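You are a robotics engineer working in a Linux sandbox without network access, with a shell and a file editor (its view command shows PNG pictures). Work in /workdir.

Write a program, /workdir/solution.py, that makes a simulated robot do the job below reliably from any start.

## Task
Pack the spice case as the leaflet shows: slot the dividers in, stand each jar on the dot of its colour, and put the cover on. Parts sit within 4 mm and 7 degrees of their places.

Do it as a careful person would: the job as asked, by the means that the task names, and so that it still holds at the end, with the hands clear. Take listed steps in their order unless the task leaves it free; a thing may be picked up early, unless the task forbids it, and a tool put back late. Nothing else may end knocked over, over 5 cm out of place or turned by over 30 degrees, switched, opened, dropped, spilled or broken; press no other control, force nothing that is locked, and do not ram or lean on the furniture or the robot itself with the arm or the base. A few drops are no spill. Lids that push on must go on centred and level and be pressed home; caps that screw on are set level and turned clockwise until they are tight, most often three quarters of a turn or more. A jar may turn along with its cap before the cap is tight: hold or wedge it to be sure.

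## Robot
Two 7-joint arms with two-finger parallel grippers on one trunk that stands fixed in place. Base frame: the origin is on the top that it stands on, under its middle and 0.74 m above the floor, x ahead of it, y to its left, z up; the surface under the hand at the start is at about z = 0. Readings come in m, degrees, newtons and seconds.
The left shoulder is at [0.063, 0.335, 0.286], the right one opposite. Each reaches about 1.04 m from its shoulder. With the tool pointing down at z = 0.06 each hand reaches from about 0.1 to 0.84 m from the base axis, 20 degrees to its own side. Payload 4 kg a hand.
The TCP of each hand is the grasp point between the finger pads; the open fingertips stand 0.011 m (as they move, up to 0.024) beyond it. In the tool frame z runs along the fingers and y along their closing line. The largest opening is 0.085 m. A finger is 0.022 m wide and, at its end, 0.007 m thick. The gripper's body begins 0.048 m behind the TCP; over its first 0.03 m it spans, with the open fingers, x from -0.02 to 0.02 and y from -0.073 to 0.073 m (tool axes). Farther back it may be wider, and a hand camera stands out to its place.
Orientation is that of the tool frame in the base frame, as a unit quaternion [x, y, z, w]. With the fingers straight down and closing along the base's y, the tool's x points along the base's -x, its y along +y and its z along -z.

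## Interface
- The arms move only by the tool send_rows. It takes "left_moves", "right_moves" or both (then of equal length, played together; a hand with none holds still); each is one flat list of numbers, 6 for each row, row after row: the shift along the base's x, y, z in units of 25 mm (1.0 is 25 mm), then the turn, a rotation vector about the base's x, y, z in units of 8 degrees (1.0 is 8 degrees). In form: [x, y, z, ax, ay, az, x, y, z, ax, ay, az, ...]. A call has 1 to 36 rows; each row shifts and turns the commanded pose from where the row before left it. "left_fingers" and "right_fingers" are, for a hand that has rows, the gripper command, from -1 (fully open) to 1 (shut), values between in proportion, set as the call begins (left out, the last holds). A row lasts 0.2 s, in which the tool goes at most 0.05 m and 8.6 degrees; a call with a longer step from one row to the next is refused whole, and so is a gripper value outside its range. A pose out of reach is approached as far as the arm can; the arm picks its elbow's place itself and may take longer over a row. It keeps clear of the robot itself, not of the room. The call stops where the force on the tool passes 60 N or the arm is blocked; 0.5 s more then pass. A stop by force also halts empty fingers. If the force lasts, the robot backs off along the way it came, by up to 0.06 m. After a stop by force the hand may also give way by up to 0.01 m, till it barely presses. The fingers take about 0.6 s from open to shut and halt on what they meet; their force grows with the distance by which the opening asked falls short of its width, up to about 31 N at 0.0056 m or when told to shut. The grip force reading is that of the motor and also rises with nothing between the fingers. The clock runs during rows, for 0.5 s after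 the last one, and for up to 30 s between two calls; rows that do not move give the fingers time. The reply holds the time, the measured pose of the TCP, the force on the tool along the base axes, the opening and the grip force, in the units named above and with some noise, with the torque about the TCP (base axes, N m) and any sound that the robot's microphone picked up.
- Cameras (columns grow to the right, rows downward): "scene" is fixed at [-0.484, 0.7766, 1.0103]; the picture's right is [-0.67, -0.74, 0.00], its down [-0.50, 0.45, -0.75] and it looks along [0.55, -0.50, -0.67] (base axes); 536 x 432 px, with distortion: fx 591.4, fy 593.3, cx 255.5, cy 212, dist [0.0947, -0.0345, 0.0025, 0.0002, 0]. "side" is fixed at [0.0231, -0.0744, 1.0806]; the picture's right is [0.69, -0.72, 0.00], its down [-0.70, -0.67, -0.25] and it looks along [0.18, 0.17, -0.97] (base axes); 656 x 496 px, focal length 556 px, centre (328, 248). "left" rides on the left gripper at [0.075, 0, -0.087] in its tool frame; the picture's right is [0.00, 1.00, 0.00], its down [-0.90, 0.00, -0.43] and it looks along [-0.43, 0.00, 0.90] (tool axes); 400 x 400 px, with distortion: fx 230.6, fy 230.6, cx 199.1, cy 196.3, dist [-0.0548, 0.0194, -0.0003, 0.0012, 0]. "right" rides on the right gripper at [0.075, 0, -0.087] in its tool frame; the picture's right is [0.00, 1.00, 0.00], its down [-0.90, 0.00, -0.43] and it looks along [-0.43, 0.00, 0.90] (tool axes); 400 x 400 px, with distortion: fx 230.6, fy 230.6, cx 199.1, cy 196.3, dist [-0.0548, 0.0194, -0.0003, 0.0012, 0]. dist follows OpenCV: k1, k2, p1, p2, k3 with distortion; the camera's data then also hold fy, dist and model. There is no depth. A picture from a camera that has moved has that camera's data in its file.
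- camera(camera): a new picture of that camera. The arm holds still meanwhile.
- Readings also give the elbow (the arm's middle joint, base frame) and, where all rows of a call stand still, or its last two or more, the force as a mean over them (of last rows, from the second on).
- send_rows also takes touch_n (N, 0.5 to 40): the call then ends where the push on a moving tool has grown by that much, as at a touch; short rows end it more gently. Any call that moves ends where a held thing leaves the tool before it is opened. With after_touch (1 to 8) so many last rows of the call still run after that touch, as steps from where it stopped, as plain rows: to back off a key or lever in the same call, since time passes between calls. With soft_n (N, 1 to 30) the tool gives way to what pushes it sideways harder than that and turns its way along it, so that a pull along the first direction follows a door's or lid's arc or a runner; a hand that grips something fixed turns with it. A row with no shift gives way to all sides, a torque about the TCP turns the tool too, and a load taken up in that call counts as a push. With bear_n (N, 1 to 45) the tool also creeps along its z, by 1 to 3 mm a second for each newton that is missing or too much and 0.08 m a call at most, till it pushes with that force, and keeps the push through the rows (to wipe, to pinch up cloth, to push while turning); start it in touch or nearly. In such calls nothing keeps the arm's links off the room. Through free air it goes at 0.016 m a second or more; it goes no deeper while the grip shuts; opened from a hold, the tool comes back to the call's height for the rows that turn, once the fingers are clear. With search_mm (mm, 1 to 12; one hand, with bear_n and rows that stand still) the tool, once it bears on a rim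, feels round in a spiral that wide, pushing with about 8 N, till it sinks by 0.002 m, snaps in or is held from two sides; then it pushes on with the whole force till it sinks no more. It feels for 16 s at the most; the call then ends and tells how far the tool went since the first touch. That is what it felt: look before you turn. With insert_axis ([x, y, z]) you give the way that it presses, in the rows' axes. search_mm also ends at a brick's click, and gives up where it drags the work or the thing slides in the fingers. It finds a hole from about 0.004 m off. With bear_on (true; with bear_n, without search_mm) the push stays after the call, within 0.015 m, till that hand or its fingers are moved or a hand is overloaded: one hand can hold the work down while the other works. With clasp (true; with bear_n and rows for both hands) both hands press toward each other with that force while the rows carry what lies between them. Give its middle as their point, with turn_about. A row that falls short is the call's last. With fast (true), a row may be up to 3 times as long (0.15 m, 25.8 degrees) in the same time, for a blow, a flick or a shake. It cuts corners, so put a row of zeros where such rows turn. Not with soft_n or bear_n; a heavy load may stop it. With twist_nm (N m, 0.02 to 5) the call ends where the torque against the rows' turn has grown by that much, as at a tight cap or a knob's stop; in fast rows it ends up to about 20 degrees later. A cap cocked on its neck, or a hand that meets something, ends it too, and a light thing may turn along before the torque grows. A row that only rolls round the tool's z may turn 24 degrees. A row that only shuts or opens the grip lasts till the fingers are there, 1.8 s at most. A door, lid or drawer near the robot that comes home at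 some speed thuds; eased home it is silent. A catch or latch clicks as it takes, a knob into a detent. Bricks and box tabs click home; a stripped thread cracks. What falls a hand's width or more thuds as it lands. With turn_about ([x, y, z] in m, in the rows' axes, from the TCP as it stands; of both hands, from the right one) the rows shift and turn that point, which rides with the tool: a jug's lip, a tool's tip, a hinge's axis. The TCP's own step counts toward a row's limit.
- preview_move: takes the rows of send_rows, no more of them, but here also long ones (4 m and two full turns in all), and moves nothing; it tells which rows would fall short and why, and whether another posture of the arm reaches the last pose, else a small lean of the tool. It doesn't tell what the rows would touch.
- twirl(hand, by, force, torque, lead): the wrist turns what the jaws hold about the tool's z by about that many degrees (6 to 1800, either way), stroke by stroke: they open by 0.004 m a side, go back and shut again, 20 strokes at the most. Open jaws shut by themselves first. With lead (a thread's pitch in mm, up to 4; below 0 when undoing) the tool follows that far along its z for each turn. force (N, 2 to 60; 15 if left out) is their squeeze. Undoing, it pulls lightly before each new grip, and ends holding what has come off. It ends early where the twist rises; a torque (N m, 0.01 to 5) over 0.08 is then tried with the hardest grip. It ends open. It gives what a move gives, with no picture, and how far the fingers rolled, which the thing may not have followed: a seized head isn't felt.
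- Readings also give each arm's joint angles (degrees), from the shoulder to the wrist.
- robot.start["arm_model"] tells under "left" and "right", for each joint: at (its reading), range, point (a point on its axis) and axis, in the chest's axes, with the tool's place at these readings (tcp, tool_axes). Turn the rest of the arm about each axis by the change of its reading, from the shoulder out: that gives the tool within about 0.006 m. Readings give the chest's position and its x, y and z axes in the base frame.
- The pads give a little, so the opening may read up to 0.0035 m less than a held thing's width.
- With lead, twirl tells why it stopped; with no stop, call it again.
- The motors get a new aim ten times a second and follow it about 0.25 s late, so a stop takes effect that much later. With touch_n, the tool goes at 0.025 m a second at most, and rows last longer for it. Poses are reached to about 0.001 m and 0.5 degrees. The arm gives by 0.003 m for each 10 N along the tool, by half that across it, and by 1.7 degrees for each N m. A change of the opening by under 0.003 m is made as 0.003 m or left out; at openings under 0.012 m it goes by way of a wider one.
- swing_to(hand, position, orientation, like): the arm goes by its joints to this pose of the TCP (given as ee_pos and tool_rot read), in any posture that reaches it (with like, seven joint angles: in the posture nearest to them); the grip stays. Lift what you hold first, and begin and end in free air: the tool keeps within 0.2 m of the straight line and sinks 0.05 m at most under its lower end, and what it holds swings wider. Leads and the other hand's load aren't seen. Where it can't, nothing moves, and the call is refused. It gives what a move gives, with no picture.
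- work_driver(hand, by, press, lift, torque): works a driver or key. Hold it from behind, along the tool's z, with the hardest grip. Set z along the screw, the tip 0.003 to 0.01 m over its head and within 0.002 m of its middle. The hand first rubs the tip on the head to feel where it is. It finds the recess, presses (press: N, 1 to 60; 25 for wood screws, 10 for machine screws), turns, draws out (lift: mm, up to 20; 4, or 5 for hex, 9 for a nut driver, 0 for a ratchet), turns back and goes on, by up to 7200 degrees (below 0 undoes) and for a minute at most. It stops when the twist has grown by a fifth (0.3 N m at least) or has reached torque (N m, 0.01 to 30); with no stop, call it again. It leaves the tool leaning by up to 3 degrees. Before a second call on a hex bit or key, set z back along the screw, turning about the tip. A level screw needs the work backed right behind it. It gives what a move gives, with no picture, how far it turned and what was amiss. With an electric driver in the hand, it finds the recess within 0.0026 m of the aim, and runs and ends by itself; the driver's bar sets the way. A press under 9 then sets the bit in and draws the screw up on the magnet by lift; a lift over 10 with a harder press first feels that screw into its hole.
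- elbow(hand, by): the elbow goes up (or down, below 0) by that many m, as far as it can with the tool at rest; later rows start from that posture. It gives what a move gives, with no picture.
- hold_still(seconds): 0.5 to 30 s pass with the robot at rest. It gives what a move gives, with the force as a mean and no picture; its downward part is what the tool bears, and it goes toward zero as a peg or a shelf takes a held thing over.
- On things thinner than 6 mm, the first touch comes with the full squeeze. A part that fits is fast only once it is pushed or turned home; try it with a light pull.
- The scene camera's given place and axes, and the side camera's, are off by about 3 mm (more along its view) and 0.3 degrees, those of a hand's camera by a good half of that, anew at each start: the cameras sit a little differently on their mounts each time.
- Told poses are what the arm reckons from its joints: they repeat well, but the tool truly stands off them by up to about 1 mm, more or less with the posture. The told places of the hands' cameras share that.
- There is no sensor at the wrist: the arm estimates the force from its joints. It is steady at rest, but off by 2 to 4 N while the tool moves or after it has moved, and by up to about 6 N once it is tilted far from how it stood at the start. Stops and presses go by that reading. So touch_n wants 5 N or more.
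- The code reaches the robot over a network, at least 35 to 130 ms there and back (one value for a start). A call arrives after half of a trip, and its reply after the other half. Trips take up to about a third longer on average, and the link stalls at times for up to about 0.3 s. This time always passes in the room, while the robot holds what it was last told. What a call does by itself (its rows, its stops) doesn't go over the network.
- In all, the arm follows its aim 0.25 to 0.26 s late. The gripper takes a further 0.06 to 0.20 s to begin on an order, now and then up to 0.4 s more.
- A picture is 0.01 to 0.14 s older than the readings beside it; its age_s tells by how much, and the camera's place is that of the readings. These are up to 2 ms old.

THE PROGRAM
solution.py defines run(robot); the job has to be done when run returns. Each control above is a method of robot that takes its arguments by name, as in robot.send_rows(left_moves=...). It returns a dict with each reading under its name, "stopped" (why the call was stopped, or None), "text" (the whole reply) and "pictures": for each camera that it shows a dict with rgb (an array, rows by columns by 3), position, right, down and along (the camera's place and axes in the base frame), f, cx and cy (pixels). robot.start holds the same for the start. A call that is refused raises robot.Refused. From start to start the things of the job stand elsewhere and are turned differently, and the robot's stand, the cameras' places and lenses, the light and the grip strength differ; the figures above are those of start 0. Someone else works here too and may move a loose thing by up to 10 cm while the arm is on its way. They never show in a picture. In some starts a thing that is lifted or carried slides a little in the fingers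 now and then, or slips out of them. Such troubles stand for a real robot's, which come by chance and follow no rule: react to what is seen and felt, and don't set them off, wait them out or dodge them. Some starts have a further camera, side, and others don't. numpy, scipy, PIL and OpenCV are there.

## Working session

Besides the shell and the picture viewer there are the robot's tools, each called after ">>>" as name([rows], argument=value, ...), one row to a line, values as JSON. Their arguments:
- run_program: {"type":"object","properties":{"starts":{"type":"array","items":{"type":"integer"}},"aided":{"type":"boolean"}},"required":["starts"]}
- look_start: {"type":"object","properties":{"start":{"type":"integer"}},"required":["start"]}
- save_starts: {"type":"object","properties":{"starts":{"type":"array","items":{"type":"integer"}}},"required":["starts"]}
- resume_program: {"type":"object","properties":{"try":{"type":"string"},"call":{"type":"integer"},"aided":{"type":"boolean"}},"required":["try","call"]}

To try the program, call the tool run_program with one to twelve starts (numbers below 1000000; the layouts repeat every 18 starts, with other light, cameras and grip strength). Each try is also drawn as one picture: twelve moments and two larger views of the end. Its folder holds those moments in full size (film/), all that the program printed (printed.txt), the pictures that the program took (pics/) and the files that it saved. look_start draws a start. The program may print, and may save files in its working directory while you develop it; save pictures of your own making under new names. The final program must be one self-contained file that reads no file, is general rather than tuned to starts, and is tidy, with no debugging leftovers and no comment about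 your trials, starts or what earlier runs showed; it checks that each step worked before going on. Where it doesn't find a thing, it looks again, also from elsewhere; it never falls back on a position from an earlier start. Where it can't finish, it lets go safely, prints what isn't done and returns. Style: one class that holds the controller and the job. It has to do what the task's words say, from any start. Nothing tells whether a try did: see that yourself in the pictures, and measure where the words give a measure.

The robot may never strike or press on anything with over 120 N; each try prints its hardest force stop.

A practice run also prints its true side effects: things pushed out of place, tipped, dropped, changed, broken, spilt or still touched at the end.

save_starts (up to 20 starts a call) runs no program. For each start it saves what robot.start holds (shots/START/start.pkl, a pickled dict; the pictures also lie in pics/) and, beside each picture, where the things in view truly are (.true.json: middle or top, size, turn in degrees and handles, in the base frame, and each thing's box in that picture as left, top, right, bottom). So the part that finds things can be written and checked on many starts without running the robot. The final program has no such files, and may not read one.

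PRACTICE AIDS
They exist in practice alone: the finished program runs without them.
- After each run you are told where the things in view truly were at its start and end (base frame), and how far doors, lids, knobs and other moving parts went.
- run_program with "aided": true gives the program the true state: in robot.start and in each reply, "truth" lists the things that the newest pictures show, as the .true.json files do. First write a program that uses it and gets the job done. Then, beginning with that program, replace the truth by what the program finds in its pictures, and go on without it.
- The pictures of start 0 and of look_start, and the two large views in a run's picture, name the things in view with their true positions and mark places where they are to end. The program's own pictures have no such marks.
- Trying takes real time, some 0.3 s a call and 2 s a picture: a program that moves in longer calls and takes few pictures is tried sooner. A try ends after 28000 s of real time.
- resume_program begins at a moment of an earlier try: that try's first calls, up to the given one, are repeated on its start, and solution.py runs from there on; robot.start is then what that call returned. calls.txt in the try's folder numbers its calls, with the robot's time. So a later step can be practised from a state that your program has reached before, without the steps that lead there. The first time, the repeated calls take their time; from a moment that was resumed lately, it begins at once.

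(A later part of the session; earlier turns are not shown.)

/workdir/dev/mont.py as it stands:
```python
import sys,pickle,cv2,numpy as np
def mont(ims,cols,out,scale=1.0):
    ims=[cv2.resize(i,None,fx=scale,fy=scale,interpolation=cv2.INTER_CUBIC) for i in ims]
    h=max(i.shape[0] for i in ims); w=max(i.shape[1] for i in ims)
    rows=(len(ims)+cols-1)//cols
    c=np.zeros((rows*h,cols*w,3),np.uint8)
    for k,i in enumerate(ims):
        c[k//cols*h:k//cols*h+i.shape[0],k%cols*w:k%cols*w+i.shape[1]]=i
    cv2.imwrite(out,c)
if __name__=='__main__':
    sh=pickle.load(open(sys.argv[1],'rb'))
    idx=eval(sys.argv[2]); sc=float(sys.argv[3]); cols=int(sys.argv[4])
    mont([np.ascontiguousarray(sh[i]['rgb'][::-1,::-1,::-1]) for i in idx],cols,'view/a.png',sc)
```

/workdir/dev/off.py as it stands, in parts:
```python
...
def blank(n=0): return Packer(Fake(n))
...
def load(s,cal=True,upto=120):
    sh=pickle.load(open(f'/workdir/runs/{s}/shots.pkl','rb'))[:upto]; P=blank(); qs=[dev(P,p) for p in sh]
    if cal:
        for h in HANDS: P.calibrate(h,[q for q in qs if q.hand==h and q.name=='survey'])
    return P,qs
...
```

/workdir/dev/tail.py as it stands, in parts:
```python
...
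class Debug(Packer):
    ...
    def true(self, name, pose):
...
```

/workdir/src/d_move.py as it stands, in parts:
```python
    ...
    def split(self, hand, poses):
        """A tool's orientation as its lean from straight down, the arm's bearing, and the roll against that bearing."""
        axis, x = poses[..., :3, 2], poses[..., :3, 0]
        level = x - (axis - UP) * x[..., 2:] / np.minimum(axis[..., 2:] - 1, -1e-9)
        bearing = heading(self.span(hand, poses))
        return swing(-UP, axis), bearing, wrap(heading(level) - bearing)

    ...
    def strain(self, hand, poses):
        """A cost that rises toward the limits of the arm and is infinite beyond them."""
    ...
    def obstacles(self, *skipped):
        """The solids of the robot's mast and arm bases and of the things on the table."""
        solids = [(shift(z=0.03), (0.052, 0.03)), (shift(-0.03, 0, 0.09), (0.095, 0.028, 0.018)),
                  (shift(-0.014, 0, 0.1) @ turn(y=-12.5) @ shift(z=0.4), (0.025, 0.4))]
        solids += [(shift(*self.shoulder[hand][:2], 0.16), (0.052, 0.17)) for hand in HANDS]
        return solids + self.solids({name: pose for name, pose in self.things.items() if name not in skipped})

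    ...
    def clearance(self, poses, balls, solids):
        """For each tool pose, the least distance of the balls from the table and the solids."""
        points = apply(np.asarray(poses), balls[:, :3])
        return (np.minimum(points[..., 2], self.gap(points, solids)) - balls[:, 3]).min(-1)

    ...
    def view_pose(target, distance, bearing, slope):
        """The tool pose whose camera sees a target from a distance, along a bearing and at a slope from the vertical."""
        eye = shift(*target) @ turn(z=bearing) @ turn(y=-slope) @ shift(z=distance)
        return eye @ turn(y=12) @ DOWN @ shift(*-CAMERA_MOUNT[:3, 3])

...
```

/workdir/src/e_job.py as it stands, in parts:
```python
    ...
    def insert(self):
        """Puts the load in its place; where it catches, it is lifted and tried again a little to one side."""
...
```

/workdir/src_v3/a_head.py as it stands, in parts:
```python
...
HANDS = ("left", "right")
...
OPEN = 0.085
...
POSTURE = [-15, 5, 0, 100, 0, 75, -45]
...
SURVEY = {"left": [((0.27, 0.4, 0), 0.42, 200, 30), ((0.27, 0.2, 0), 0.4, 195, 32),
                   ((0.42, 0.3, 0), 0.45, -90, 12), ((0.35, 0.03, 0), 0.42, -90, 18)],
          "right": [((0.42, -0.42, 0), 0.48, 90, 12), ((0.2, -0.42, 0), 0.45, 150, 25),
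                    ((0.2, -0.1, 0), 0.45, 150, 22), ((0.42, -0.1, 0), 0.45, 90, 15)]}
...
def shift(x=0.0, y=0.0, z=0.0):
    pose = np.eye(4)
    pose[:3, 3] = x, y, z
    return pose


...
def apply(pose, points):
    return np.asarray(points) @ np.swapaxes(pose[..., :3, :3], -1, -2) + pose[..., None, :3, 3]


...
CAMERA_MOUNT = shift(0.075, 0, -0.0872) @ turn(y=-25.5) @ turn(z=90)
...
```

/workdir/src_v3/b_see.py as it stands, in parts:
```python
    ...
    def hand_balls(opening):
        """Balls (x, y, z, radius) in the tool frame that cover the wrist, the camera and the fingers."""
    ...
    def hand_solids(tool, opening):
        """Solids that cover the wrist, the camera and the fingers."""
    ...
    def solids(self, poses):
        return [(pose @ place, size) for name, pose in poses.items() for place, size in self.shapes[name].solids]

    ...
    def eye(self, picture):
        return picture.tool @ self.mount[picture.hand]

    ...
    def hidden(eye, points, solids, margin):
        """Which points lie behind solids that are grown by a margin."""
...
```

```bash
cd /workdir; sed -n 160,260p runs/018_start113/log.txt | cut -c1-170; python - <<'E'
import pickle,numpy as np
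sh=pickle.load(open('runs/018_start113/shots.pkl','rb'))
for i in range(44,62):
    p=sh[i]
    print(i,p['hand'],p['name'],p['call'],[(t['name'][:9],t['centre'],t['yaw']) for t in p['truth'] if 'cross' in t['name'] or t['name']=='spice case'])
E
```

```text
154  266     fit case [42, 43] q 0.54 n 592 d [ 0.2 -0.1  0.   0.   0.   0.1] (0.358 0.126 0.025 t0 y137) err [-0.5 -0.3  0. ] tilt 0 yaw +0.2
154  266   misfit mint side 0.5 high 0.3 turn 0.2
154  266   lower 0 7 OK
159  270     fit mint [44, 45] q 0.62 n 176 d [-0.4  0.1 -1.1 -0.4 -1.3  0. ] (0.419 0.108 0.038 t1 y166) err [-0.3 -0.7 -0.8] tilt 0 yaw +0.0
159  270     fit case [44, 45] q 0.56 n 979 d [-0.1 -0.2 -0.7 -0.  -0.  -0.1] (0.358 0.126 0.024 t0 y137) err [-0.3 -0.2 -0.7] tilt 0 yaw +0.1
160  273   misfit mint side 0.5 high -0.1 turn 1.2
161  273 PLAN turmeric right cost 0.58 lean 1/0 roll -59/-60 w 0.036 goal [0.34 0.18 0.  ] 5.8s
163  280     refine turmeric [46] q 0.60 c 0.89 n 150 (0.337 -0.271 0.043 t1 y135) err [-0.2  0.2 -0.6] tilt 0 yaw +0.0
163  280     refine turmeric [46, 0, 1] q 0.60 c 0.86 n 559 (0.337 -0.271 0.043 t0 y70) err [-0.1 -0.1 -0.7] tilt 0 yaw +0.0
165  282     refine turmeric [47] q 0.59 c 0.88 n 198 (0.337 -0.271 0.044 t0 y72) err [-0.   0.2 -0.1] tilt 0 yaw +0.0
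165  282     refine turmeric [47, 46, 0] q 0.59 c 0.88 n 760 (0.337 -0.271 0.044 t0 y92) err [-0.1  0.  -0.4] tilt 0 yaw +0.0
171  291   take True width 0.0356 [4.8, 21.6, -9.0, 133.6, 8.0, 25.6, -65.6]
173  297   watch False slope 12 off -32 [-37.5, 3.9, -16.6, 104.0, 1.2, 72.1, -39.6]
174  297     fit turmeric [48] q 0.60 n 188 d [ 0.4  0.1 -0.1  0.5  0.2  0. ] (0.335 0.186 0.117 t1 y-114) err [ 0.1 -0.   0.2] tilt 1 yaw +0.0
174  297     fit case [48] q 0.56 n 610 d [ 0.2  0.1 -0.5  0.  -0.  -0.1] (0.357 0.126 0.024 t0 y137) err [-0.5 -0.2 -0.5] tilt 0 yaw -0.0
174  297     fit turmeric [48] q 0.60 n 188 d [ 0.4  0.1 -0.1  0.5  0.2  0. ] (0.335 0.186 0.117 t1 y-114) err [ 0.1 -0.   0.2] tilt 1 yaw +0.0
174  297     fit case [48] q 0.57 n 613 d [ 0.2  0.1 -0.5  0.  -0.  -0.1] (0.357 0.126 0.024 t0 y137) err [-0.5 -0.2 -0.5] tilt 0 yaw -0.0
179  307     fit turmeric [49] q 0.67 n 130 d [ 0.3  0.  -0.7 -0.  -0.3  0. ] (0.336 0.186 0.040 t0 y-27) err [ 1.1 -0.   0.7] tilt 0 yaw +0.0
179  307     fit case [49] q 0.53 n 528 d [ 0.   0.1 -1.1 -0.  -0.  -0.1] (0.357 0.126 0.024 t0 y137) err [-0.6 -0.2 -1.1] tilt 0 yaw -0.1
179  307   misfit turmeric side 0.9 high 1.8 turn 0.1
179  307   lower 0 7 OK
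183  311     fit turmeric [50] q 0.61 n 122 d [-0.2  0.   1.6  0.   0.3  0. ] (0.336 0.186 0.041 t0 y29) err [ 0.9 -0.2  2.4] tilt 0 yaw +0.0
183  311     fit case [50] q 0.56 n 673 d [-0.4 -0.  -0.7 -0.   0.   0.1] (0.358 0.126 0.024 t0 y137) err [-0.2 -0.5 -0.7] tilt 0 yaw -0.0
183  311   misfit turmeric side 0.7 high 3.1 turn 0.4
185  318 PLAN turmeric left cost 0.89 lean 0/0 roll 29/30 w 0.036 goal [0.34 0.18 0.  ] 6.2s
187  321     refine turmeric [51] q 0.61 c 0.85 n 124 (0.336 0.186 0.043 t1 y38) err [ 0.7 -0.2  3.7] tilt 0 yaw +0.0
187  321     refine turmeric [51, 50] q 0.62 c 0.88 n 249 (0.336 0.186 0.042 t1 y34) err [ 0.6 -0.1  3.4] tilt 0 yaw +0.0
189  323     refine turmeric [52] q 0.66 c 0.79 n 149 (0.336 0.186 0.041 t0 y3) err [0.8 0.4 2.3] tilt 0 yaw +0.0
189  323     refine turmeric [52, 51, 50] q 0.64 c 0.88 n 395 (0.336 0.186 0.042 t1 y24) err [0.7 0.2 2.6] tilt 0 yaw +0.0
197  333   take True width 0.0356 [4.4, 27.4, -29.4, 128.0, 25.0, 30.8, -55.0]
201  340   watch True slope 55 off -2 [9.7, 18.5, -24.6, 121.2, -61.1, 32.5, -71.1]
203  340     fit turmeric [53, 54] q 0.60 n 262 d [-0.5  0.   2.9 -0.1  1.1 -0. ] (0.335 0.185 0.114 t1 y164) err [-0.6  0.2 -0.3] tilt 1 yaw +0.0
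203  340     fit case [53, 54] q 0.54 n 1060 d [-2.4  6.6  0.   0.  -0.   3.7] (0.355 0.119 0.025 t0 y141) err [-1.   0.1  0. ] tilt 0 yaw -0.3
203  340     fit turmeric [53, 54] q 0.61 n 262 d [-0.5  0.   3.  -0.1  1.1 -0. ] (0.335 0.185 0.114 t1 y165) err [-0.7  0.2 -0.4] tilt 1 yaw +0.0
203  340     fit case [53, 54] q 0.54 n 1060 d [-2.4  6.6  0.1  0.   0.   3.7] (0.355 0.119 0.025 t0 y141) err [-1.   0.1  0.1] tilt 0 yaw -0.3
206  342     fit turmeric [55, 56] q 0.60 n 263 d [ 0.   0.  -0.1  0.2 -0.  -0. ] (0.329 0.178 0.117 t0 y-78) err [-0.2 -0.2  0.1] tilt 1 yaw +0.0
206  342     fit case [55, 56] q 0.55 n 1089 d [ 0.  -0.1 -0.1  0.   0.  -0. ] (0.355 0.119 0.025 t0 y141) err [-0.9  0.2 -0.1] tilt 0 yaw -0.3
206  342     fit turmeric [55, 56] q 0.60 n 263 d [ 0.   0.  -0.   0.2 -0.  -0. ] (0.329 0.178 0.117 t0 y-78) err [-0.2 -0.2  0.1] tilt 1 yaw +0.0
206  342     fit case [55, 56] q 0.55 n 1090 d [ 0.  -0.1 -0.1  0.  -0.  -0. ] (0.355 0.119 0.025 t0 y141) err [-0.9  0.2 -0.1] tilt 0 yaw -0.3
210  351   stop: stopped in row 19 (left hand): the force on the tool changed by as much as was asked; the commanded pose now l touch 7
212  351     fit turmeric [57, 58] q 0.67 n 145 d [ 0.4  0.  -0.6 -0.  -0.2  0. ] (0.329 0.178 0.040 t0 y39) err [ 0.4 -0.2  0.5] tilt 0 yaw +0.0
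212  351     fit case [57, 58] q 0.54 n 993 d [-0.4 -0.1 -0.3  0.   0.  -0.1] (0.355 0.119 0.025 t0 y141) err [-0.5  0.  -0.3] tilt 0 yaw -0.4
212  351   misfit turmeric side 0.6 high 0.8 turn 0.4
212  351   lower 0 7 OK
217  356     fit turmeric [59, 60] q 0.60 n 185 d [-0.8  0.3 -0.8 -0.1 -1.4  0. ] (0.329 0.177 0.039 t1 y-134) err [-0.4 -0.7 -0.3] tilt 0 yaw +0.0
217  356     fit case [59, 60] q 0.56 n 1113 d [0.1 0.2 0.  0.  0.  0.1] (0.355 0.119 0.025 t0 y141) err [-0.7 -0.1  0. ] tilt 0 yaw -0.3
218  360   misfit turmeric side 0.6 high -0.3 turn 1.0
218  360 NO PLAN paprika 24
220  365 PLAN paprika right cost 0.99 lean 8/8 roll -96/-96 w 0.050 goal False 8.7s
222  369     refine paprika [61] q 0.54 c 0.83 n 78 (0.423 -0.388 0.077 t163 y52) err [-7.4 -9.4 41.7] tilt 0 yaw +0.0
222  369     refine paprika [61, 0, 1] q 0.44 c 0.93 n 191 (0.426 -0.392 0.074 t158 y74) err [ -3.7 -13.1  39. ] tilt 0 yaw +0.0
224  372     refine paprika [62] q 0.47 c 0.79 n 98 (0.431 -0.389 0.069 t154 y87) err [  1.3 -10.4  34.3] tilt 0 yaw +0.0
226  374   take False width 0.0848 [1.0, 14.0, 3.3, 112.9, 9.1, 51.7, -102.5]
226  374 REVIEW paprika [ 0.43 -0.39  0.08]
254  412     refine leaflet [71, 72, 73] q 0.84 c 0.74 n 280 (0.508 0.119 0.022 t0 y-0)
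254  412     refine case [71, 72, 73] q 0.56 c 0.41 n 2052 (0.356 0.119 0.025 t0 y141) err [-0.1 -0.3 -0.4] tilt 0 yaw -0.3
254  412     refine case [71, 72, 73] q 0.56 c 0.41 n 2053 (0.356 0.119 0.025 t0 y141) err [-0.  -0.4 -0.5] tilt 0 yaw -0.3
254  412     refine case [71, 72, 73] q 0.25 c 0.27 n 485 (0.648 -0.606 0.025 t0 y-23) err [ 292.1 -724.8   -0.1] tilt 0 yaw +15.7
254  412     refine case [71, 72, 73] q 0.28 c 0.20 n 951 (0.574 -0.559 0.026 t0 y-14) err [ 217.8 -678.2    1.1] tilt 0 yaw +25.4
254  412     refine case [71, 72, 73] q 0.23 c 0.25 n 464 (0.623 -0.606 0.026 t0 y-177) err [ 266.7 -725.1    0.6] tilt 0 yaw +41.9
254  412     refine case [71, 72, 73] q 0.25 c 0.25 n 985 (0.574 -0.553 0.025 t0 y-49) err [ 217.7 -671.8    0.1] tilt 0 yaw -10.4
254  412     refine case [71, 72, 73] q 0.26 c 0.21 n 868 (0.601 -0.553 0.025 t0 y-65) err [ 244.6 -672.    -0.4] tilt 0 yaw -26.2
254  412     refine case [71, 72, 73] q 0.23 c 0.21 n 352 (0.682 -0.616 0.025 t0 y-10) err [ 326.4 -734.6    0.3] tilt 0 yaw +28.9
254  412     refine case [71, 72, 73] q 0.26 c 0.19 n 783 (0.576 -0.593 0.024 t0 y-7) err [ 219.9 -712.5   -0.6] tilt 0 yaw +32.4
254  412     refine case [71, 72, 73] q 0.22 c 0.26 n 512 (0.614 -0.609 0.025 t0 y-1) err [ 257.9 -728.2   -0.3] tilt 0 yaw +38.3
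254  412     refine case [71, 72, 73] q 0.27 c 0.23 n 628 (0.645 -0.559 0.025 t0 y-72) err [ 288.8 -677.5    0.2] tilt 0 yaw -33.0
254  412     refine case [71, 72, 73] q 0.29 c 0.30 n 2074 (0.364 0.113 0.025 t0 y163) err [ 7.7 -5.9 -0.2] tilt 0 yaw +21.5
254  412     refine case [71, 72, 73] q 0.25 c 0.25 n 1228 (0.550 -0.523 0.024 t0 y-61) err [ 193.8 -642.2   -0.8] tilt 0 yaw -22.2
254  412     refine case [71, 72, 73] q 0.23 c 0.22 n 431 (0.636 -0.622 0.025 t0 y6) err [ 279.8 -741.1   -0.1] tilt 0 yaw +45.4
254  412     refine case [71, 72, 73] q 0.27 c 0.21 n 1313 (0.523 -0.545 0.025 t0 y-24) err [ 166.6 -664.4    0.4] tilt 0 yaw +15.2
254  412     refine case [71, 72, 73] q 0.28 c 0.19 n 1427 (0.510 -0.537 0.024 t0 y-8) err [ 153.6 -655.7   -0.9] tilt 0 yaw +30.7
254  412     refine case [71, 72, 73] q 0.25 c 0.14 n 252 (0.718 -0.628 0.025 t0 y-34) err [ 361.9 -746.7    0.1] tilt 0 yaw +4.8
254  412   find case False
254  412     refine cover [71, 72, 73] q 0.83 c 0.85 n 274 (0.412 0.414 0.047 t0 y89) err [-0.8 -0.4 -0. ] tilt 0 yaw +0.3
254  412     refine rack [71, 72, 73] q 0.73 c 0.00 n 629 (0.345 0.414 0.011 t0 y-90) err [-0.4 -0.8 -1.8] tilt 0 yaw +0.6
254  412     refine tray [71, 72, 73] q 0.82 c 0.97 n 789 (0.340 -0.196 0.003 t0 y-90) err [-1.1  0.1 -2.3] tilt 0 yaw -0.4
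254  412     refine sumac [71, 72, 73] q 0.63 c 0.82 n 481 (0.512 -0.209 0.033 t1 y-9) err [-0.5 -0.5 -2. ] tilt 0 yaw +0.0
254  412     refine pepper [71, 72, 73] q 0.61 c 0.70 n 385 (0.062 -0.183 0.034 t1 y170) err [ 0.3 -0.6 -0.9] tilt 0 yaw +0.0
254  412     refine salt [71, 72, 73] q 0.63 c 0.75 n 616 (0.405 -0.133 0.043 t0 y37) err [-0.3 -0.8 -1.1] tilt 0 yaw +0.0
254  412     refine paprika [71, 72, 73] q 0.37 c 0.26 n 327 (0.375 0.138 0.028 t18 y-174) err [-54.8 516.7  -6.7] tilt 0 yaw +0.0
254  412     refine paprika [71, 72, 73] q 0.53 c 0.86 n 554 (0.430 -0.379 0.034 t1 y-43) err [-0.3  0.1 -1.3] tilt 0 yaw +0.0
254  412     refine paprika [71, 72, 73] q 0.33 c 0.65 n 427 (0.433 -0.366 0.015 t97 y-95) err [  2.5  12.6 -19.5] tilt 0 yaw +0.0
254  412     refine paprika [71, 72, 73] q 0.32 c 0.74 n 440 (0.431 -0.375 0.026 t115 y100) err [ 1.   3.6 -9.2] tilt 0 yaw +0.0
254  412     refine paprika [71, 72, 73] q 0.29 c 0.64 n 426 (0.432 -0.368 0.019 t102 y-113) err [  2.2  11.5 -16.1] tilt 0 yaw +0.0
254  412     refine paprika [71, 72, 73] q 0.36 c 0.73 n 443 (0.430 -0.379 0.043 t115 y112) err [0.4 0.3 8.3] tilt 0 yaw +0.0
254  412     refine paprika [71, 72, 73] q 0.28 c 0.65 n 401 (0.444 -0.397 0.036 t93 y143) err [ 14.4 -18.4   0.7] tilt 0 yaw +0.0
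254  412     refine paprika [71, 72, 73] q 0.27 c 0.72 n 486 (0.442 -0.374 0.033 t59 y-155) err [12.5  5.3 -1.7] tilt 0 yaw +0.0
254  412     refine paprika [71, 72, 73] q 0.26 c 0.65 n 429 (0.432 -0.377 0.023 t107 y53) err [  1.8   1.9 -12.1] tilt 0 yaw +0.0
254  412     refine paprika [71, 72, 73] q 0.29 c 0.55 n 477 (0.418 -0.374 0.017 t83 y-78) err [-11.9   5.4 -17.8] tilt 0 yaw +0.0
254  412     refine paprika [71, 72, 73] q 0.29 c 0.67 n 419 (0.420 -0.375 0.025 t98 y-24) err [ -9.6   4.3 -10.1] tilt 0 yaw +0.0
254  412     refine paprika [71, 72, 73] q 0.33 c 0.58 n 389 (0.439 -0.377 0.035 t100 y5) err [ 9.2  1.6 -0.3] tilt 0 yaw +0.0
254  412     refine paprika [71, 72, 73] q 0.27 c 0.57 n 440 (0.429 -0.367 0.026 t101 y40) err [-1.4 12.  -8.7] tilt 0 yaw +0.0
254  412     refine paprika [71, 72, 73] q 0.32 c 0.57 n 427 (0.420 -0.377 0.035 t85 y174) err [-10.4   2.3   0.4] tilt 0 yaw +0.0
254  412     refine paprika [71, 72, 73] q 0.32 c 0.56 n 422 (0.422 -0.376 0.037 t90 y171) err [-8.4  2.6  2.1] tilt 0 yaw +0.0
254  412     refine paprika [71, 72, 73] q 0.33 c 0.57 n 389 (0.440 -0.377 0.033 t97 y4) err [10.   2.3 -1.5] tilt 0 yaw +0.0
254  412     refine paprika [71, 72, 73] q 0.54 c 0.87 n 553 (0.430 -0.379 0.034 t1 y-82) err [-0.2  0.4 -1.1] tilt 0 yaw +0.0
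254  412     refine paprika [71, 72, 73] q 0.53 c 0.85 n 551 (0.430 -0.379 0.034 t1 y-14) err [-0.4  0.  -1.4] tilt 0 yaw +0.0
254  412     refine paprika [71, 72, 73] q 0.53 c 0.86 n 551 (0.430 -0.379 0.034 t1 y-2) err [-0.4 -0.  -1.4] tilt 0 yaw +0.0
254  412     refine paprika [71, 72, 73] q 0.46 c 0.81 n 363 (0.430 -0.380 0.041 t158 y74) err [-0.5 -0.8  6. ] tilt 0 yaw +0.0
254  412     refine paprika [71, 72, 73] q 0.53 c 0.73 n 386 (0.430 -0.377 0.009 t175 y75) err [  0.1   2.3 -26. ] tilt 0 yaw +0.0
254  412     refine paprika [71, 72, 73] q 0.46 c 0.85 n 382 (0.430 -0.380 0.042 t163 y105) err [ 0.2 -1.1  6.9] tilt 0 yaw +0.0
44 right insert 158 [('spice cas', [0.358, 0.126, 0.025], -43.0), ('cross div', [0.379, 0.108, 0.026], -134.0), ('cross div', [0.338, 0.145, 0.026], -133.0)]
45 left insert 159 [('spice cas', [0.358, 0.126, 0.025], -43.0), ('cross div', [0.379, 0.108, 0.026], -134.0), ('cross div', [0.338, 0.145, 0.026], -133.0)]
46 right take 163 [('spice cas', [0.358, 0.126, 0.025], -43.0), ('cross div', [0.379, 0.108, 0.026], -134.0), ('cross div', [0.338, 0.145, 0.026], -133.0)]
47 right take 165 [('spice cas', [0.358, 0.126, 0.025], -43.0), ('cross div', [0.379, 0.108, 0.026], -134.0), ('cross div', [0.338, 0.145, 0.026], -133.0)]
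48 right insert/aim 174 [('spice cas', [0.358, 0.126, 0.025], -43.0), ('cross div', [0.379, 0.108, 0.026], -134.0), ('cross div', [0.338, 0.145, 0.026], -133.0)]
49 right insert/lower 179 [('spice cas', [0.358, 0.126, 0.025], -43.0), ('cross div', [0.379, 0.108, 0.026], -134.0), ('cross div', [0.338, 0.145, 0.026], -133.0)]
50 right insert 183 [('spice cas', [0.358, 0.126, 0.025], -43.0), ('cross div', [0.379, 0.108, 0.026], -134.0), ('cross div', [0.338, 0.145, 0.026], -133.0)]
51 left take 187 [('spice cas', [0.358, 0.126, 0.025], -43.0), ('cross div', [0.379, 0.108, 0.026], -134.0), ('cross div', [0.338, 0.145, 0.026], -133.0)]
52 left take 189 [('spice cas', [0.358, 0.126, 0.025], -43.0), ('cross div', [0.379, 0.108, 0.026], -134.0), ('cross div', [0.338, 0.145, 0.026], -133.0)]
53 left insert/aim 202 [('spice cas', [0.356, 0.119, 0.025], -39.0), ('cross div', [0.378, 0.101, 0.026], -130.0), ('cross div', [0.334, 0.137, 0.026], -145.0)]
54 right insert/aim 203 [('spice cas', [0.356, 0.119, 0.025], -39.0), ('cross div', [0.378, 0.101, 0.026], -130.0), ('cross div', [0.334, 0.137, 0.026], -145.0)]
55 left insert/aim 205 [('spice cas', [0.356, 0.119, 0.025], -39.0), ('cross div', [0.378, 0.101, 0.026], -130.0), ('cross div', [0.334, 0.137, 0.026], -145.0)]
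56 right insert/aim 206 [('spice cas', [0.356, 0.119, 0.025], -39.0), ('cross div', [0.378, 0.101, 0.026], -130.0), ('cross div', [0.334, 0.137, 0.026], -145.0)]
57 left insert/lower 211 [('spice cas', [0.356, 0.119, 0.025], -39.0), ('cross div', [0.378, 0.101, 0.026], -130.0), ('cross div', [0.334, 0.137, 0.026], -145.0)]
58 right insert/lower 212 [('spice cas', [0.356, 0.119, 0.025], -39.0), ('cross div', [0.378, 0.101, 0.026], -130.0), ('cross div', [0.334, 0.137, 0.026], -145.0)]
59 left insert 216 [('spice cas', [0.356, 0.119, 0.025], -39.0), ('cross div', [0.378, 0.101, 0.026], -130.0), ('cross div', [0.334, 0.137, 0.026], -145.0)]
60 right insert 217 [('spice cas', [0.356, 0.119, 0.025], -39.0), ('cross div', [0.378, 0.101, 0.026], -130.0), ('cross div', [0.334, 0.137, 0.026], -145.0)]
61 right take 222 [('spice cas', [0.356, 0.119, 0.025], -39.0), ('cross div', [0.378, 0.101, 0.026], -130.0), ('cross div', [0.334, 0.137, 0.026], -145.0)]
```

```bash
cd /workdir; sed -n 183,206p runs/018_start113/calls.txt | cut -c1-260
```

```text
183 311.0 s camera
184 318.1 s send_rows
185 318.2 s preview_move
186 320.8 s send_rows
187 320.8 s camera
188 322.7 s send_rows
189 322.8 s camera
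190 324.4 s send_rows
191 325.5 s send_rows
192 326.5 s send_rows
193 327.4 s send_rows
194 329.4 s send_rows
195 330.3 s send_rows
196 331.3 s send_rows
197 332.9 s send_rows
198 335.1 s send_rows
199 336.6 s send_rows
200 336.8 s preview_move
201 340.5 s send_rows
202 340.6 s camera
203 340.7 s camera
204 342.3 s send_rows
205 342.4 s camera
206 342.5 s camera
```

```bash
cd /workdir; python - <<'E'
import json,glob,numpy as np
for s in range(18):
    things={}
    for f in glob.glob(f'shots/{s}/pics/*.true.json'):
        d=json.load(open(f))
        L=d if isinstance(d,list) else d.get('things',d)
        for t in L: things[t['name']+str(t['centre'])]=t
    o=[]
    for t in things.values():
        n=t['name']
        if 'jar' in n and 'board' not in n or 'divider' in n and 'board' not in n or 'spice' in n and 'leaf' not in n: continue
        o.append(f"{n[:14]} {np.round(t['centre'],2).tolist()}")
    jars=[t['centre'] for t in things.values() if t['name'].endswith(' jar')]
    print(s, '; '.join(sorted(o)), '| jars y min %.2f x %.2f..%.2f'%(min(j[1] for j in jars),min(j[0] for j in jars),max(j[0] for j in jars)))
E
cat runs/018_start113/printed.txt | tail -5; ls runs/018_start113 runs/018_start113/film
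```

```text
0 clothes basket [0.34, 0.64, 0.04]; divider board [0.34, 0.37, 0.01]; jar board [0.34, -0.22, 0.0]; spice case lea [0.6, 0.07, 0.13]; teal t-shirt [0.36, 0.65, 0.04] | jars y min -0.27 x 0.11..0.45
1 divider board [0.34, 0.22, 0.01]; spice case lea [0.6, -0.08, 0.13] | jars y min -0.57 x 0.14..0.37
2 divider board [0.32, 0.28, 0.01]; jar board [0.34, -0.32, 0.0]; spice case lea [0.6, -0.03, 0.13] | jars y min -0.45 x 0.17..0.46
3 divider board [0.34, 0.21, 0.01]; jar board [0.34, -0.38, 0.0]; spice case lea [0.6, -0.08, 0.13] | jars y min -0.53 x 0.06..0.47
4 divider board [0.34, 0.22, 0.01]; jar board [0.33, -0.39, 0.0]; spice case lea [0.6, -0.08, 0.13] | jars y min -0.56 x 0.12..0.58
5 clothes basket [0.34, 0.69, 0.04]; divider board [0.35, 0.42, 0.01]; jar board [0.34, -0.2, 0.0]; spice case lea [0.6, 0.12, 0.13]; teal t-shirt [0.36, 0.7, 0.04] | jars y min -0.38 x 0.06..0.51
6 divider board [0.35, 0.31, 0.01]; jar board [0.33, -0.25, 0.0]; spice case lea [0.6, 0.02, 0.13] | jars y min -0.41 x 0.20..0.50
7 divider board [0.34, 0.31, 0.01]; jar board [0.34, -0.27, 0.0]; spice case lea [0.6, 0.02, 0.13] | jars y min -0.47 x 0.19..0.56
8 divider board [0.34, 0.22, 0.01]; jar board [0.29, -0.39, 0.0]; spice case lea [0.6, -0.08, 0.13] | jars y min -0.48 x 0.10..0.39
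9 divider board [0.34, 0.21, 0.01]; jar board [0.34, -0.37, 0.0]; spice case lea [0.6, -0.06, 0.13] | jars y min -0.58 x 0.04..0.48
10 clothes basket [0.34, 0.59, 0.04]; divider board [0.34, 0.31, 0.01]; jar board [0.33, -0.26, 0.0]; spice case lea [0.6, 0.02, 0.13]; teal t-shirt [0.36, 0.6, 0.04] | jars y min -0.45 x 0.09..0.44
11 clothes basket [0.34, 0.69, 0.04]; divider board [0.32, 0.41, 0.01]; jar board [0.34, -0.17, 0.0]; spice case lea [0.6, 0.11, 0.13]; teal t-shirt [0.36, 0.7, 0.04] | jars y min -0.39 x 0.26..0.48
12 clothes basket [0.34, 0.59, 0.04]; divider board [0.35, 0.32, 0.01]; jar board [0.34, -0.27, 0.0]; spice case lea [0.6, 0.02, 0.13]; teal t-shirt [0.36, 0.6, 0.04] | jars y min -0.48 x 0.09..0.47
13 clothes basket [0.34, 0.64, 0.04]; divider board [0.35, 0.37, 0.01]; jar board [0.34, -0.22, 0.0]; spice case lea [0.6, 0.07, 0.13]; teal t-shirt [0.36, 0.65, 0.04] | jars y min -0.42 x 0.10..0.64
14 divider board [0.34, 0.22, 0.01]; jar board [0.34, -0.41, 0.0]; spice case lea [0.6, -0.08, 0.13] | jars y min -0.53 x 0.20..0.41
15 divider board [0.35, 0.25, 0.01]; jar board [0.33, -0.33, 0.0]; spice case lea [0.6, -0.03, 0.13] | jars y min -0.46 x 0.19..0.49
16 divider board [0.34, 0.26, 0.01]; jar board [0.34, -0.36, 0.0]; spice case lea [0.6, -0.03, 0.13] | jars y min -0.48 x 0.01..0.46
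17 divider board [0.34, 0.31, 0.01]; jar board [0.31, -0.29, 0.0]; spice case lea [0.6, 0.04, 0.13] | jars y min -0.42 x 0.15..0.41
The case is packed.
runs/018_start113:
calls.txt
film
film.png
log.txt
pics
printed.txt
shots.pkl
solution.py

runs/018_start113/film:
00_0s.png
01_38s.png
02_86s.png
03_123s.png
04_157s.png
05_199s.png
06_260s.png
07_326s.png
08_407s.png
09_547s.png
10_706s.png
11_868s.png
```

```bash
cd /workdir; python - <<'E'
import cv2,numpy as np,glob
ims=[]
for s in (1,5,3,13,17,6):
    im=cv2.imread(glob.glob(f'shots/{s}/pics/*scene.png')[0]); im=cv2.resize(im,(640,516)); cv2.putText(im,str(s),(5,25),0,0.9,(0,0,255),2); ims.append(im)
cv2.imwrite('view/v.png',np.vstack([np.hstack(ims[:3]),np.hstack(ims[3:])]))
E
```

```text
(no output)
```

View /workdir/view/v.png

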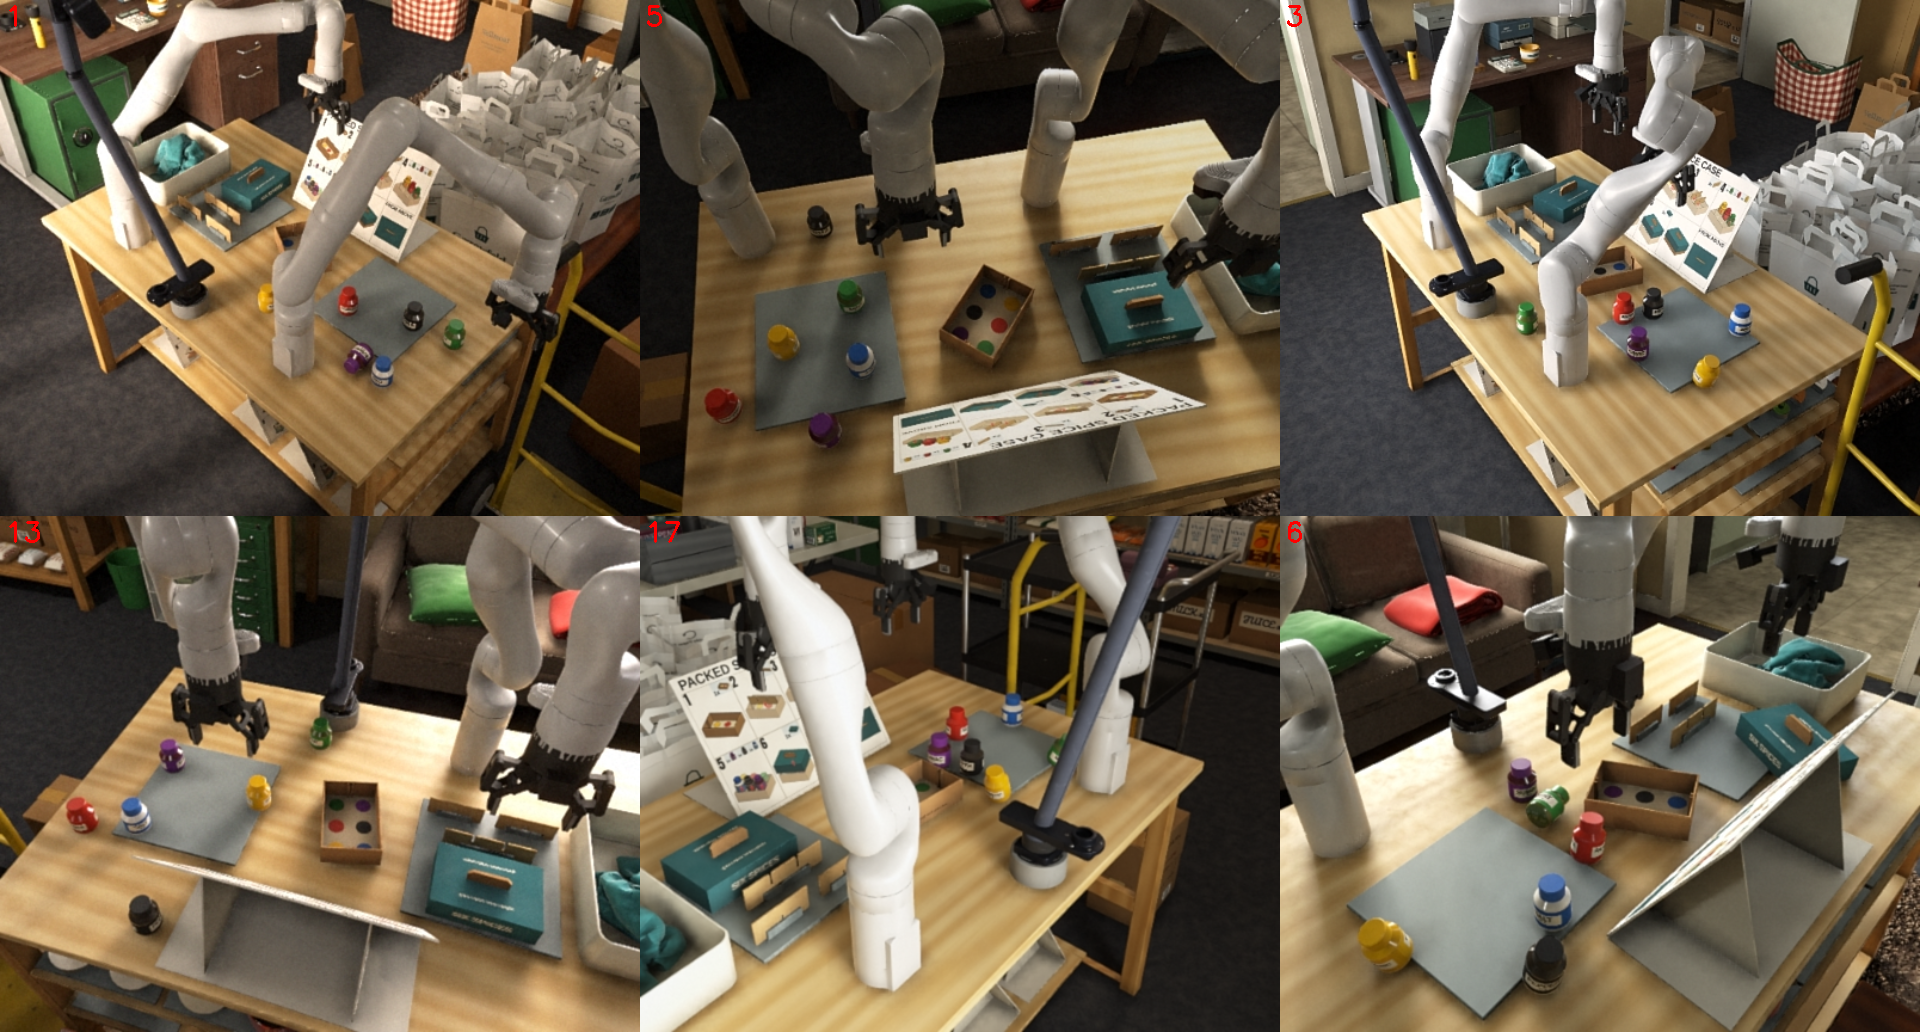

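```bash
cd /workdir; cp -r src src_v4; cat > dev/t30.py <<'E'
import sys; sys.path.insert(0,'dev')
from off import *
P=blank(); hand='right'
P.things={'leaflet':shift(0.505,0.0,0)}
def info(view,hand,G):
    T=P.view_pose(*view); eye=T@CAMERA_MOUNT
    loc=apply(inv(eye),G); uv=loc[:,:2]/loc[:,2:]*230
    ok=(loc[:,2]>0)&(np.abs(uv)<175).all(1)
    ok&=~P.hidden(eye[:3,3],G,P.hand_solids(T,OPEN),0.006)&~P.hidden(eye[:3,3],G,P.obstacles()[:5],0.0)
    r=G-eye[:3,3]; d=norm(r,axis=1); u=r/d[:,None]
    return (np.eye(3)-u[:,:,None]*u[:,None])*(ok/d**2)[:,None,None], ok
G=np.array([(x,y,0.04) for x in np.arange(0.02,0.64,0.04) for y in np.arange(-0.62,0.1,0.04) if np.hypot(x-0.063,y+0.335)>0.09 and np.hypot(x,y)>0.1 and not (x>0.5 and y>-0.27)])
W=np.where((G[:,0]<0.1)&(G[:,1]<-0.3),0.15,1)*np.where((G[:,0]>0.5),0.5,1)
left=sum(info(v,'left',G)[0] for v in SURVEY['left'])
def cost(I):
    lam=np.linalg.eigvalsh(I+left)[...,0]; return (W/np.sqrt(lam+0.02)).sum(-1)/W.sum()
def extent(view):
    T=P.view_pose(*view); b=P.hand_balls(OPEN); p=apply(T,b[:,:3]); return (p[:,1]-b[:,3]).min(), (p[:,2]-b[:,3]).min()
print('old',cost(sum(info(v,hand,G)[0] for v in SURVEY[hand])),[np.round(extent(v),2) for v in SURVEY[hand]],[np.round(P.strain(hand,P.view_pose(*v)),2) for v in SURVEY[hand]])
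C=[]
for x in np.arange(0.15,0.51,0.05):
  for y in np.arange(-0.55,0.0,0.05):
    for d in (0.42,0.46):
      for b in range(-180,180,30):
        for s in (10,20,30):
            v=((round(x,2),round(y,2),0),d,b,s); T=P.view_pose(*v)
            st=P.strain(hand,T); e=extent(v)
            if st<0.25 and e[0]>-0.455 and e[1]>0.23 and P.clearance([T],P.hand_balls(OPEN),P.obstacles()+P.solids({'leaflet':shift(0.505,-0.08,0)}))[0]>0.07 and T[1,3]<-0.05: C.append(v)
print(len(C))
I=np.array([info(v,hand,G)[0] for v in C],np.float32)
rng=np.random.default_rng(0)
for n in (4,5):
  for rep in range(3):
    cur=list(rng.integers(len(C),size=n))
    for it in range(3):
        for k in range(n):
            rest=I[[c for j,c in enumerate(cur) if j!=k]].sum(0)
            cur[k]=int(np.argmin(np.concatenate([cost(I[a:a+300]+rest) for a in range(0,len(C),300)])))
    print(n,'%.3f'%cost(I[cur].sum(0)),[(C[c][0][:2],*C[c][1:],int(P.split(hand,P.view_pose(*C[c]))[2])) for c in cur].__repr__().replace('np.float64',''))
E
OMP_NUM_THREADS=1 timeout 550 python dev/t30.py
```

```text
old 3.275029033094585 [array([-0.55,  0.37]), array([-0.56,  0.33]), array([-0.23,  0.33]), array([-0.25,  0.34])] [np.float64(0.0), np.float64(0.0), np.float64(0.0), np.float64(0.0)]
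2456
4 0.754 [(((0.3), (-0.2)), 0.46, -90, 30, 33), (((0.45), (-0.4)), 0.42, -150, 30, 26), (((0.4), (-0.4)), 0.46, -30, 30, 131), (((0.2), (-0.15)), 0.46, 0, 30, 64)]
4 0.754 [(((0.2), (-0.15)), 0.46, 0, 30, 64), (((0.4), (-0.4)), 0.46, -30, 30, 131), (((0.45), (-0.4)), 0.42, -150, 30, 26), (((0.3), (-0.2)), 0.46, -90, 30, 33)]
4 0.810 [(((0.4), (-0.2)), 0.46, -60, 30, 64), (((0.25), (-0.35)), 0.46, 30, 10, -145), (((0.2), (-0.15)), 0.46, 0, 30, 64), (((0.45), (-0.4)), 0.42, -150, 30, 26)]
5 0.629 [(((0.25), (-0.15)), 0.46, -30, 30, 58), (((0.35), (-0.45)), 0.46, -150, 30, 30), (((0.3), (-0.5)), 0.46, -60, 30, 105), (((0.4), (-0.25)), 0.42, 150, 30, -27), (((0.5), (-0.2)), 0.42, -90, 30, 51)]
5 0.650 [(((0.3), (-0.2)), 0.46, -60, 30, 50), (((0.25), (-0.45)), 0.46, -60, 20, 127), (((0.3), (-0.15)), 0.46, 60, 30, -114), (((0.35), (-0.45)), 0.46, -150, 30, 30), (((0.45), (-0.4)), 0.42, -150, 30, 26)]
5 0.623 [(((0.45), (-0.4)), 0.42, -150, 30, 26), (((0.35), (-0.5)), 0.46, -60, 30, 109), (((0.2), (-0.15)), 0.46, 0, 30, 64), (((0.35), (-0.25)), 0.42, 150, 30, -27), (((0.3), (-0.3)), 0.42, -60, 30, 62)]
```

```bash
cd /workdir; sed -i 's/and T\[1,3\]<-0.05:/and T[1,3]<-0.05 and T[0,3]>0.16 and abs(P.split(hand,T)[2])<112 and abs(P.split(hand,T)[1])<62:/; s/for n in (4,5):/for n in (5,):/; s/range(3):\n    cur/range(4):\n    cur/; s/for d in (0.42,0.46)/for d in (0.44,)/; s/range(-180,180,30)/range(-180,180,15)/; s/for s in (10,20,30)/for s in (15,30)/; s/for rep in range(3)/for rep in range(5)/' dev/t30.py; OMP_NUM_THREADS=1 timeout 550 python dev/t30.py
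python - <<'E'
import sys; sys.path.insert(0,'dev')
from off import *
import glob
# how far does a joint-linear swing from the start posture to POSTURE take the hand?
for s in range(0,26):
    st=pickle.load(open(f'shots/{s}/start.pkl','rb'))
    print(s,[ (np.round(st[h+'_ee_pos'],2).tolist(), np.round(st[h+'_joint angles']).astype(int).tolist()) for h in HANDS])
E
```

```text
old 3.275029033094585 [array([-0.55,  0.37]), array([-0.56,  0.33]), array([-0.23,  0.33]), array([-0.25,  0.34])] [np.float64(0.0), np.float64(0.0), np.float64(0.0), np.float64(0.0)]
1237
5 0.652 [(((0.4), (-0.45)), 0.44, -150, 30, 30), (((0.25), (-0.2)), 0.44, -90, 30, 28), (((0.35), (-0.35)), 0.44, -30, 30, 106), (((0.25), (-0.15)), 0.44, 105, 30, -69), (((0.4), (-0.35)), 0.44, -150, 30, 19)]
5 0.645 [(((0.4), (-0.45)), 0.44, -150, 30, 30), (((0.35), (-0.35)), 0.44, -30, 30, 106), (((0.25), (-0.15)), 0.44, 105, 30, -69), (((0.4), (-0.3)), 0.44, -135, 30, 24), (((0.3), (-0.2)), 0.44, -90, 30, 34)]
5 0.629 [(((0.25), (-0.2)), 0.44, -90, 30, 28), (((0.4), (-0.45)), 0.44, -150, 30, 30), (((0.35), (-0.4)), 0.44, -45, 30, 101), (((0.25), (-0.15)), 0.44, 105, 30, -69), (((0.4), (-0.3)), 0.44, -135, 30, 24)]
5 0.629 [(((0.25), (-0.2)), 0.44, -90, 30, 28), (((0.4), (-0.45)), 0.44, -150, 30, 30), (((0.25), (-0.15)), 0.44, 105, 30, -69), (((0.35), (-0.4)), 0.44, -45, 30, 101), (((0.4), (-0.3)), 0.44, -135, 30, 24)]
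5 0.629 [(((0.35), (-0.4)), 0.44, -45, 30, 101), (((0.4), (-0.3)), 0.44, -135, 30, 24), (((0.25), (-0.2)), 0.44, -90, 30, 28), (((0.25), (-0.15)), 0.44, 105, 30, -69), (((0.4), (-0.45)), 0.44, -150, 30, 30)]
0 [([0.53, 0.4, 0.3], [30, 33, 68, 80, -31, 87, -144]), ([0.46, -0.05, 0.27], [22, 27, -20, 80, 10, 74, 137])]
1 [([0.54, 0.02, 0.3], [25, 40, -18, 52, 11, 90, 141]), ([0.28, -0.75, 0.26], [-47, 26, 26, 84, -11, 74, -107])]
2 [([0.45, 0.07, 0.35], [20, 23, -20, 70, 8, 88, 141]), ([0.42, -0.35, 0.33], [116, -39, 76, 96, 38, 94, 139])]
3 [([0.45, 0.07, 0.36], [40, 22, 12, 71, -4, 88, 151]), ([0.36, -0.29, 0.34], [114, -32, 68, 102, 29, 91, 132])]
4 [([0.54, 0.06, 0.3], [18, 36, -24, 59, 14, 87, 142]), ([0.53, -0.54, 0.27], [-2, 33, 41, 76, -21, 79, -138])]
5 [([0.5, 0.39, 0.31], [21, 21, 43, 84, -14, 80, -158]), ([0.38, -0.01, 0.35], [45, 18, 1, 77, 0, 85, 135])]
6 [([0.5, 0.22, 0.3], [-20, 30, -56, 82, 25, 81, 144]), ([0.44, -0.13, 0.26], [1, 23, -38, 91, 15, 71, 139])]
7 [([0.42, 0.19, 0.31], [-4, 14, -32, 92, 7, 76, 151]), ([0.43, -0.18, 0.32], [-12, 17, -46, 88, 12, 80, 144])]
8 [([0.54, 0.08, 0.35], [18, 34, -21, 52, 12, 95, 145]), ([0.46, -0.29, 0.26], [-44, 42, -87, 96, 42, 83, 132])]
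9 [([0.54, 0.01, 0.3], [26, 41, -19, 51, 12, 90, 140]), ([0.48, -0.43, 0.25], [20, 23, 47, 94, -18, 70, -149])]
10 [([0.47, 0.27, 0.31], [-34, 26, -64, 86, 24, 82, 149]), ([0.45, -0.11, 0.26], [8, 24, -31, 89, 13, 71, 138])]
11 [([0.46, 0.35, 0.27], [44, 26, 70, 97, -25, 75, -149]), ([0.44, -0.12, 0.3], [6, 22, -34, 84, 13, 77, 139])]
12 [([0.47, 0.27, 0.32], [-31, 24, -58, 86, 21, 81, 152]), ([0.42, -0.19, 0.33], [-15, 16, -48, 89, 12, 80, 146])]
13 [([0.46, 0.37, 0.31], [46, 27, 79, 92, -26, 83, -145]), ([0.45, -0.09, 0.31], [16, 23, -24, 79, 9, 79, 140])]
14 [([0.46, 0.06, 0.25], [20, 28, -22, 84, 11, 71, 137]), ([0.45, -0.31, 0.33], [-48, 34, -87, 88, 34, 90, 141])]
15 [([0.45, 0.08, 0.28], [17, 25, -23, 82, 10, 75, 139]), ([0.48, -0.26, 0.3], [-35, 33, -73, 87, 32, 84, 141])]
16 [([0.38, -0.01, 0.28], [43, 23, -7, 83, 3, 74, 130]), ([0.46, -0.45, 0.32], [27, 23, 65, 86, -21, 84, -142])]
17 [([0.42, 0.18, 0.32], [-9, 16, -42, 90, 11, 78, 146]), ([0.53, -0.24, 0.26], [-20, 35, -53, 80, 28, 79, 146])]
18 [([0.48, 0.38, 0.26], [22, 21, 39, 94, -14, 71, -160]), ([0.38, -0.02, 0.31], [42, 19, -3, 83, 1, 78, 135])]
19 [([0.46, -0.02, 0.36], [22, 37, -44, 54, 25, 97, 124]), ([0.22, -0.64, 0.32], [-50, 6, 14, 98, -1, 77, -115])]
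20 [([0.45, 0.11, 0.27], [12, 23, -26, 87, 11, 72, 141]), ([0.5, -0.43, 0.34], [28, 28, 67, 80, -25, 88, -143])]
21 [([0.45, 0.1, 0.3], [13, 22, -25, 83, 9, 77, 141]), ([0.46, -0.29, 0.32], [-44, 34, -84, 88, 34, 89, 140])]
22 [([0.54, -0.02, 0.35], [34, 44, -7, 33, 5, 103, 142]), ([0.46, -0.4, 0.26], [40, 31, 80, 98, -32, 78, -135])]
23 [([0.43, 0.33, 0.32], [-53, 38, -93, 93, 38, 90, 139]), ([0.38, -0.03, 0.27], [40, 20, -5, 90, 2, 70, 135])]
24 [([0.5, 0.22, 0.26], [-19, 31, -53, 87, 26, 75, 143]), ([0.44, -0.14, 0.35], [-1, 19, -38, 81, 12, 84, 143])]
25 [([0.48, 0.26, 0.28], [-19, 22, -41, 90, 15, 73, 156]), ([0.44, -0.14, 0.31], [1, 20, -37, 85, 12, 79, 141])]
```

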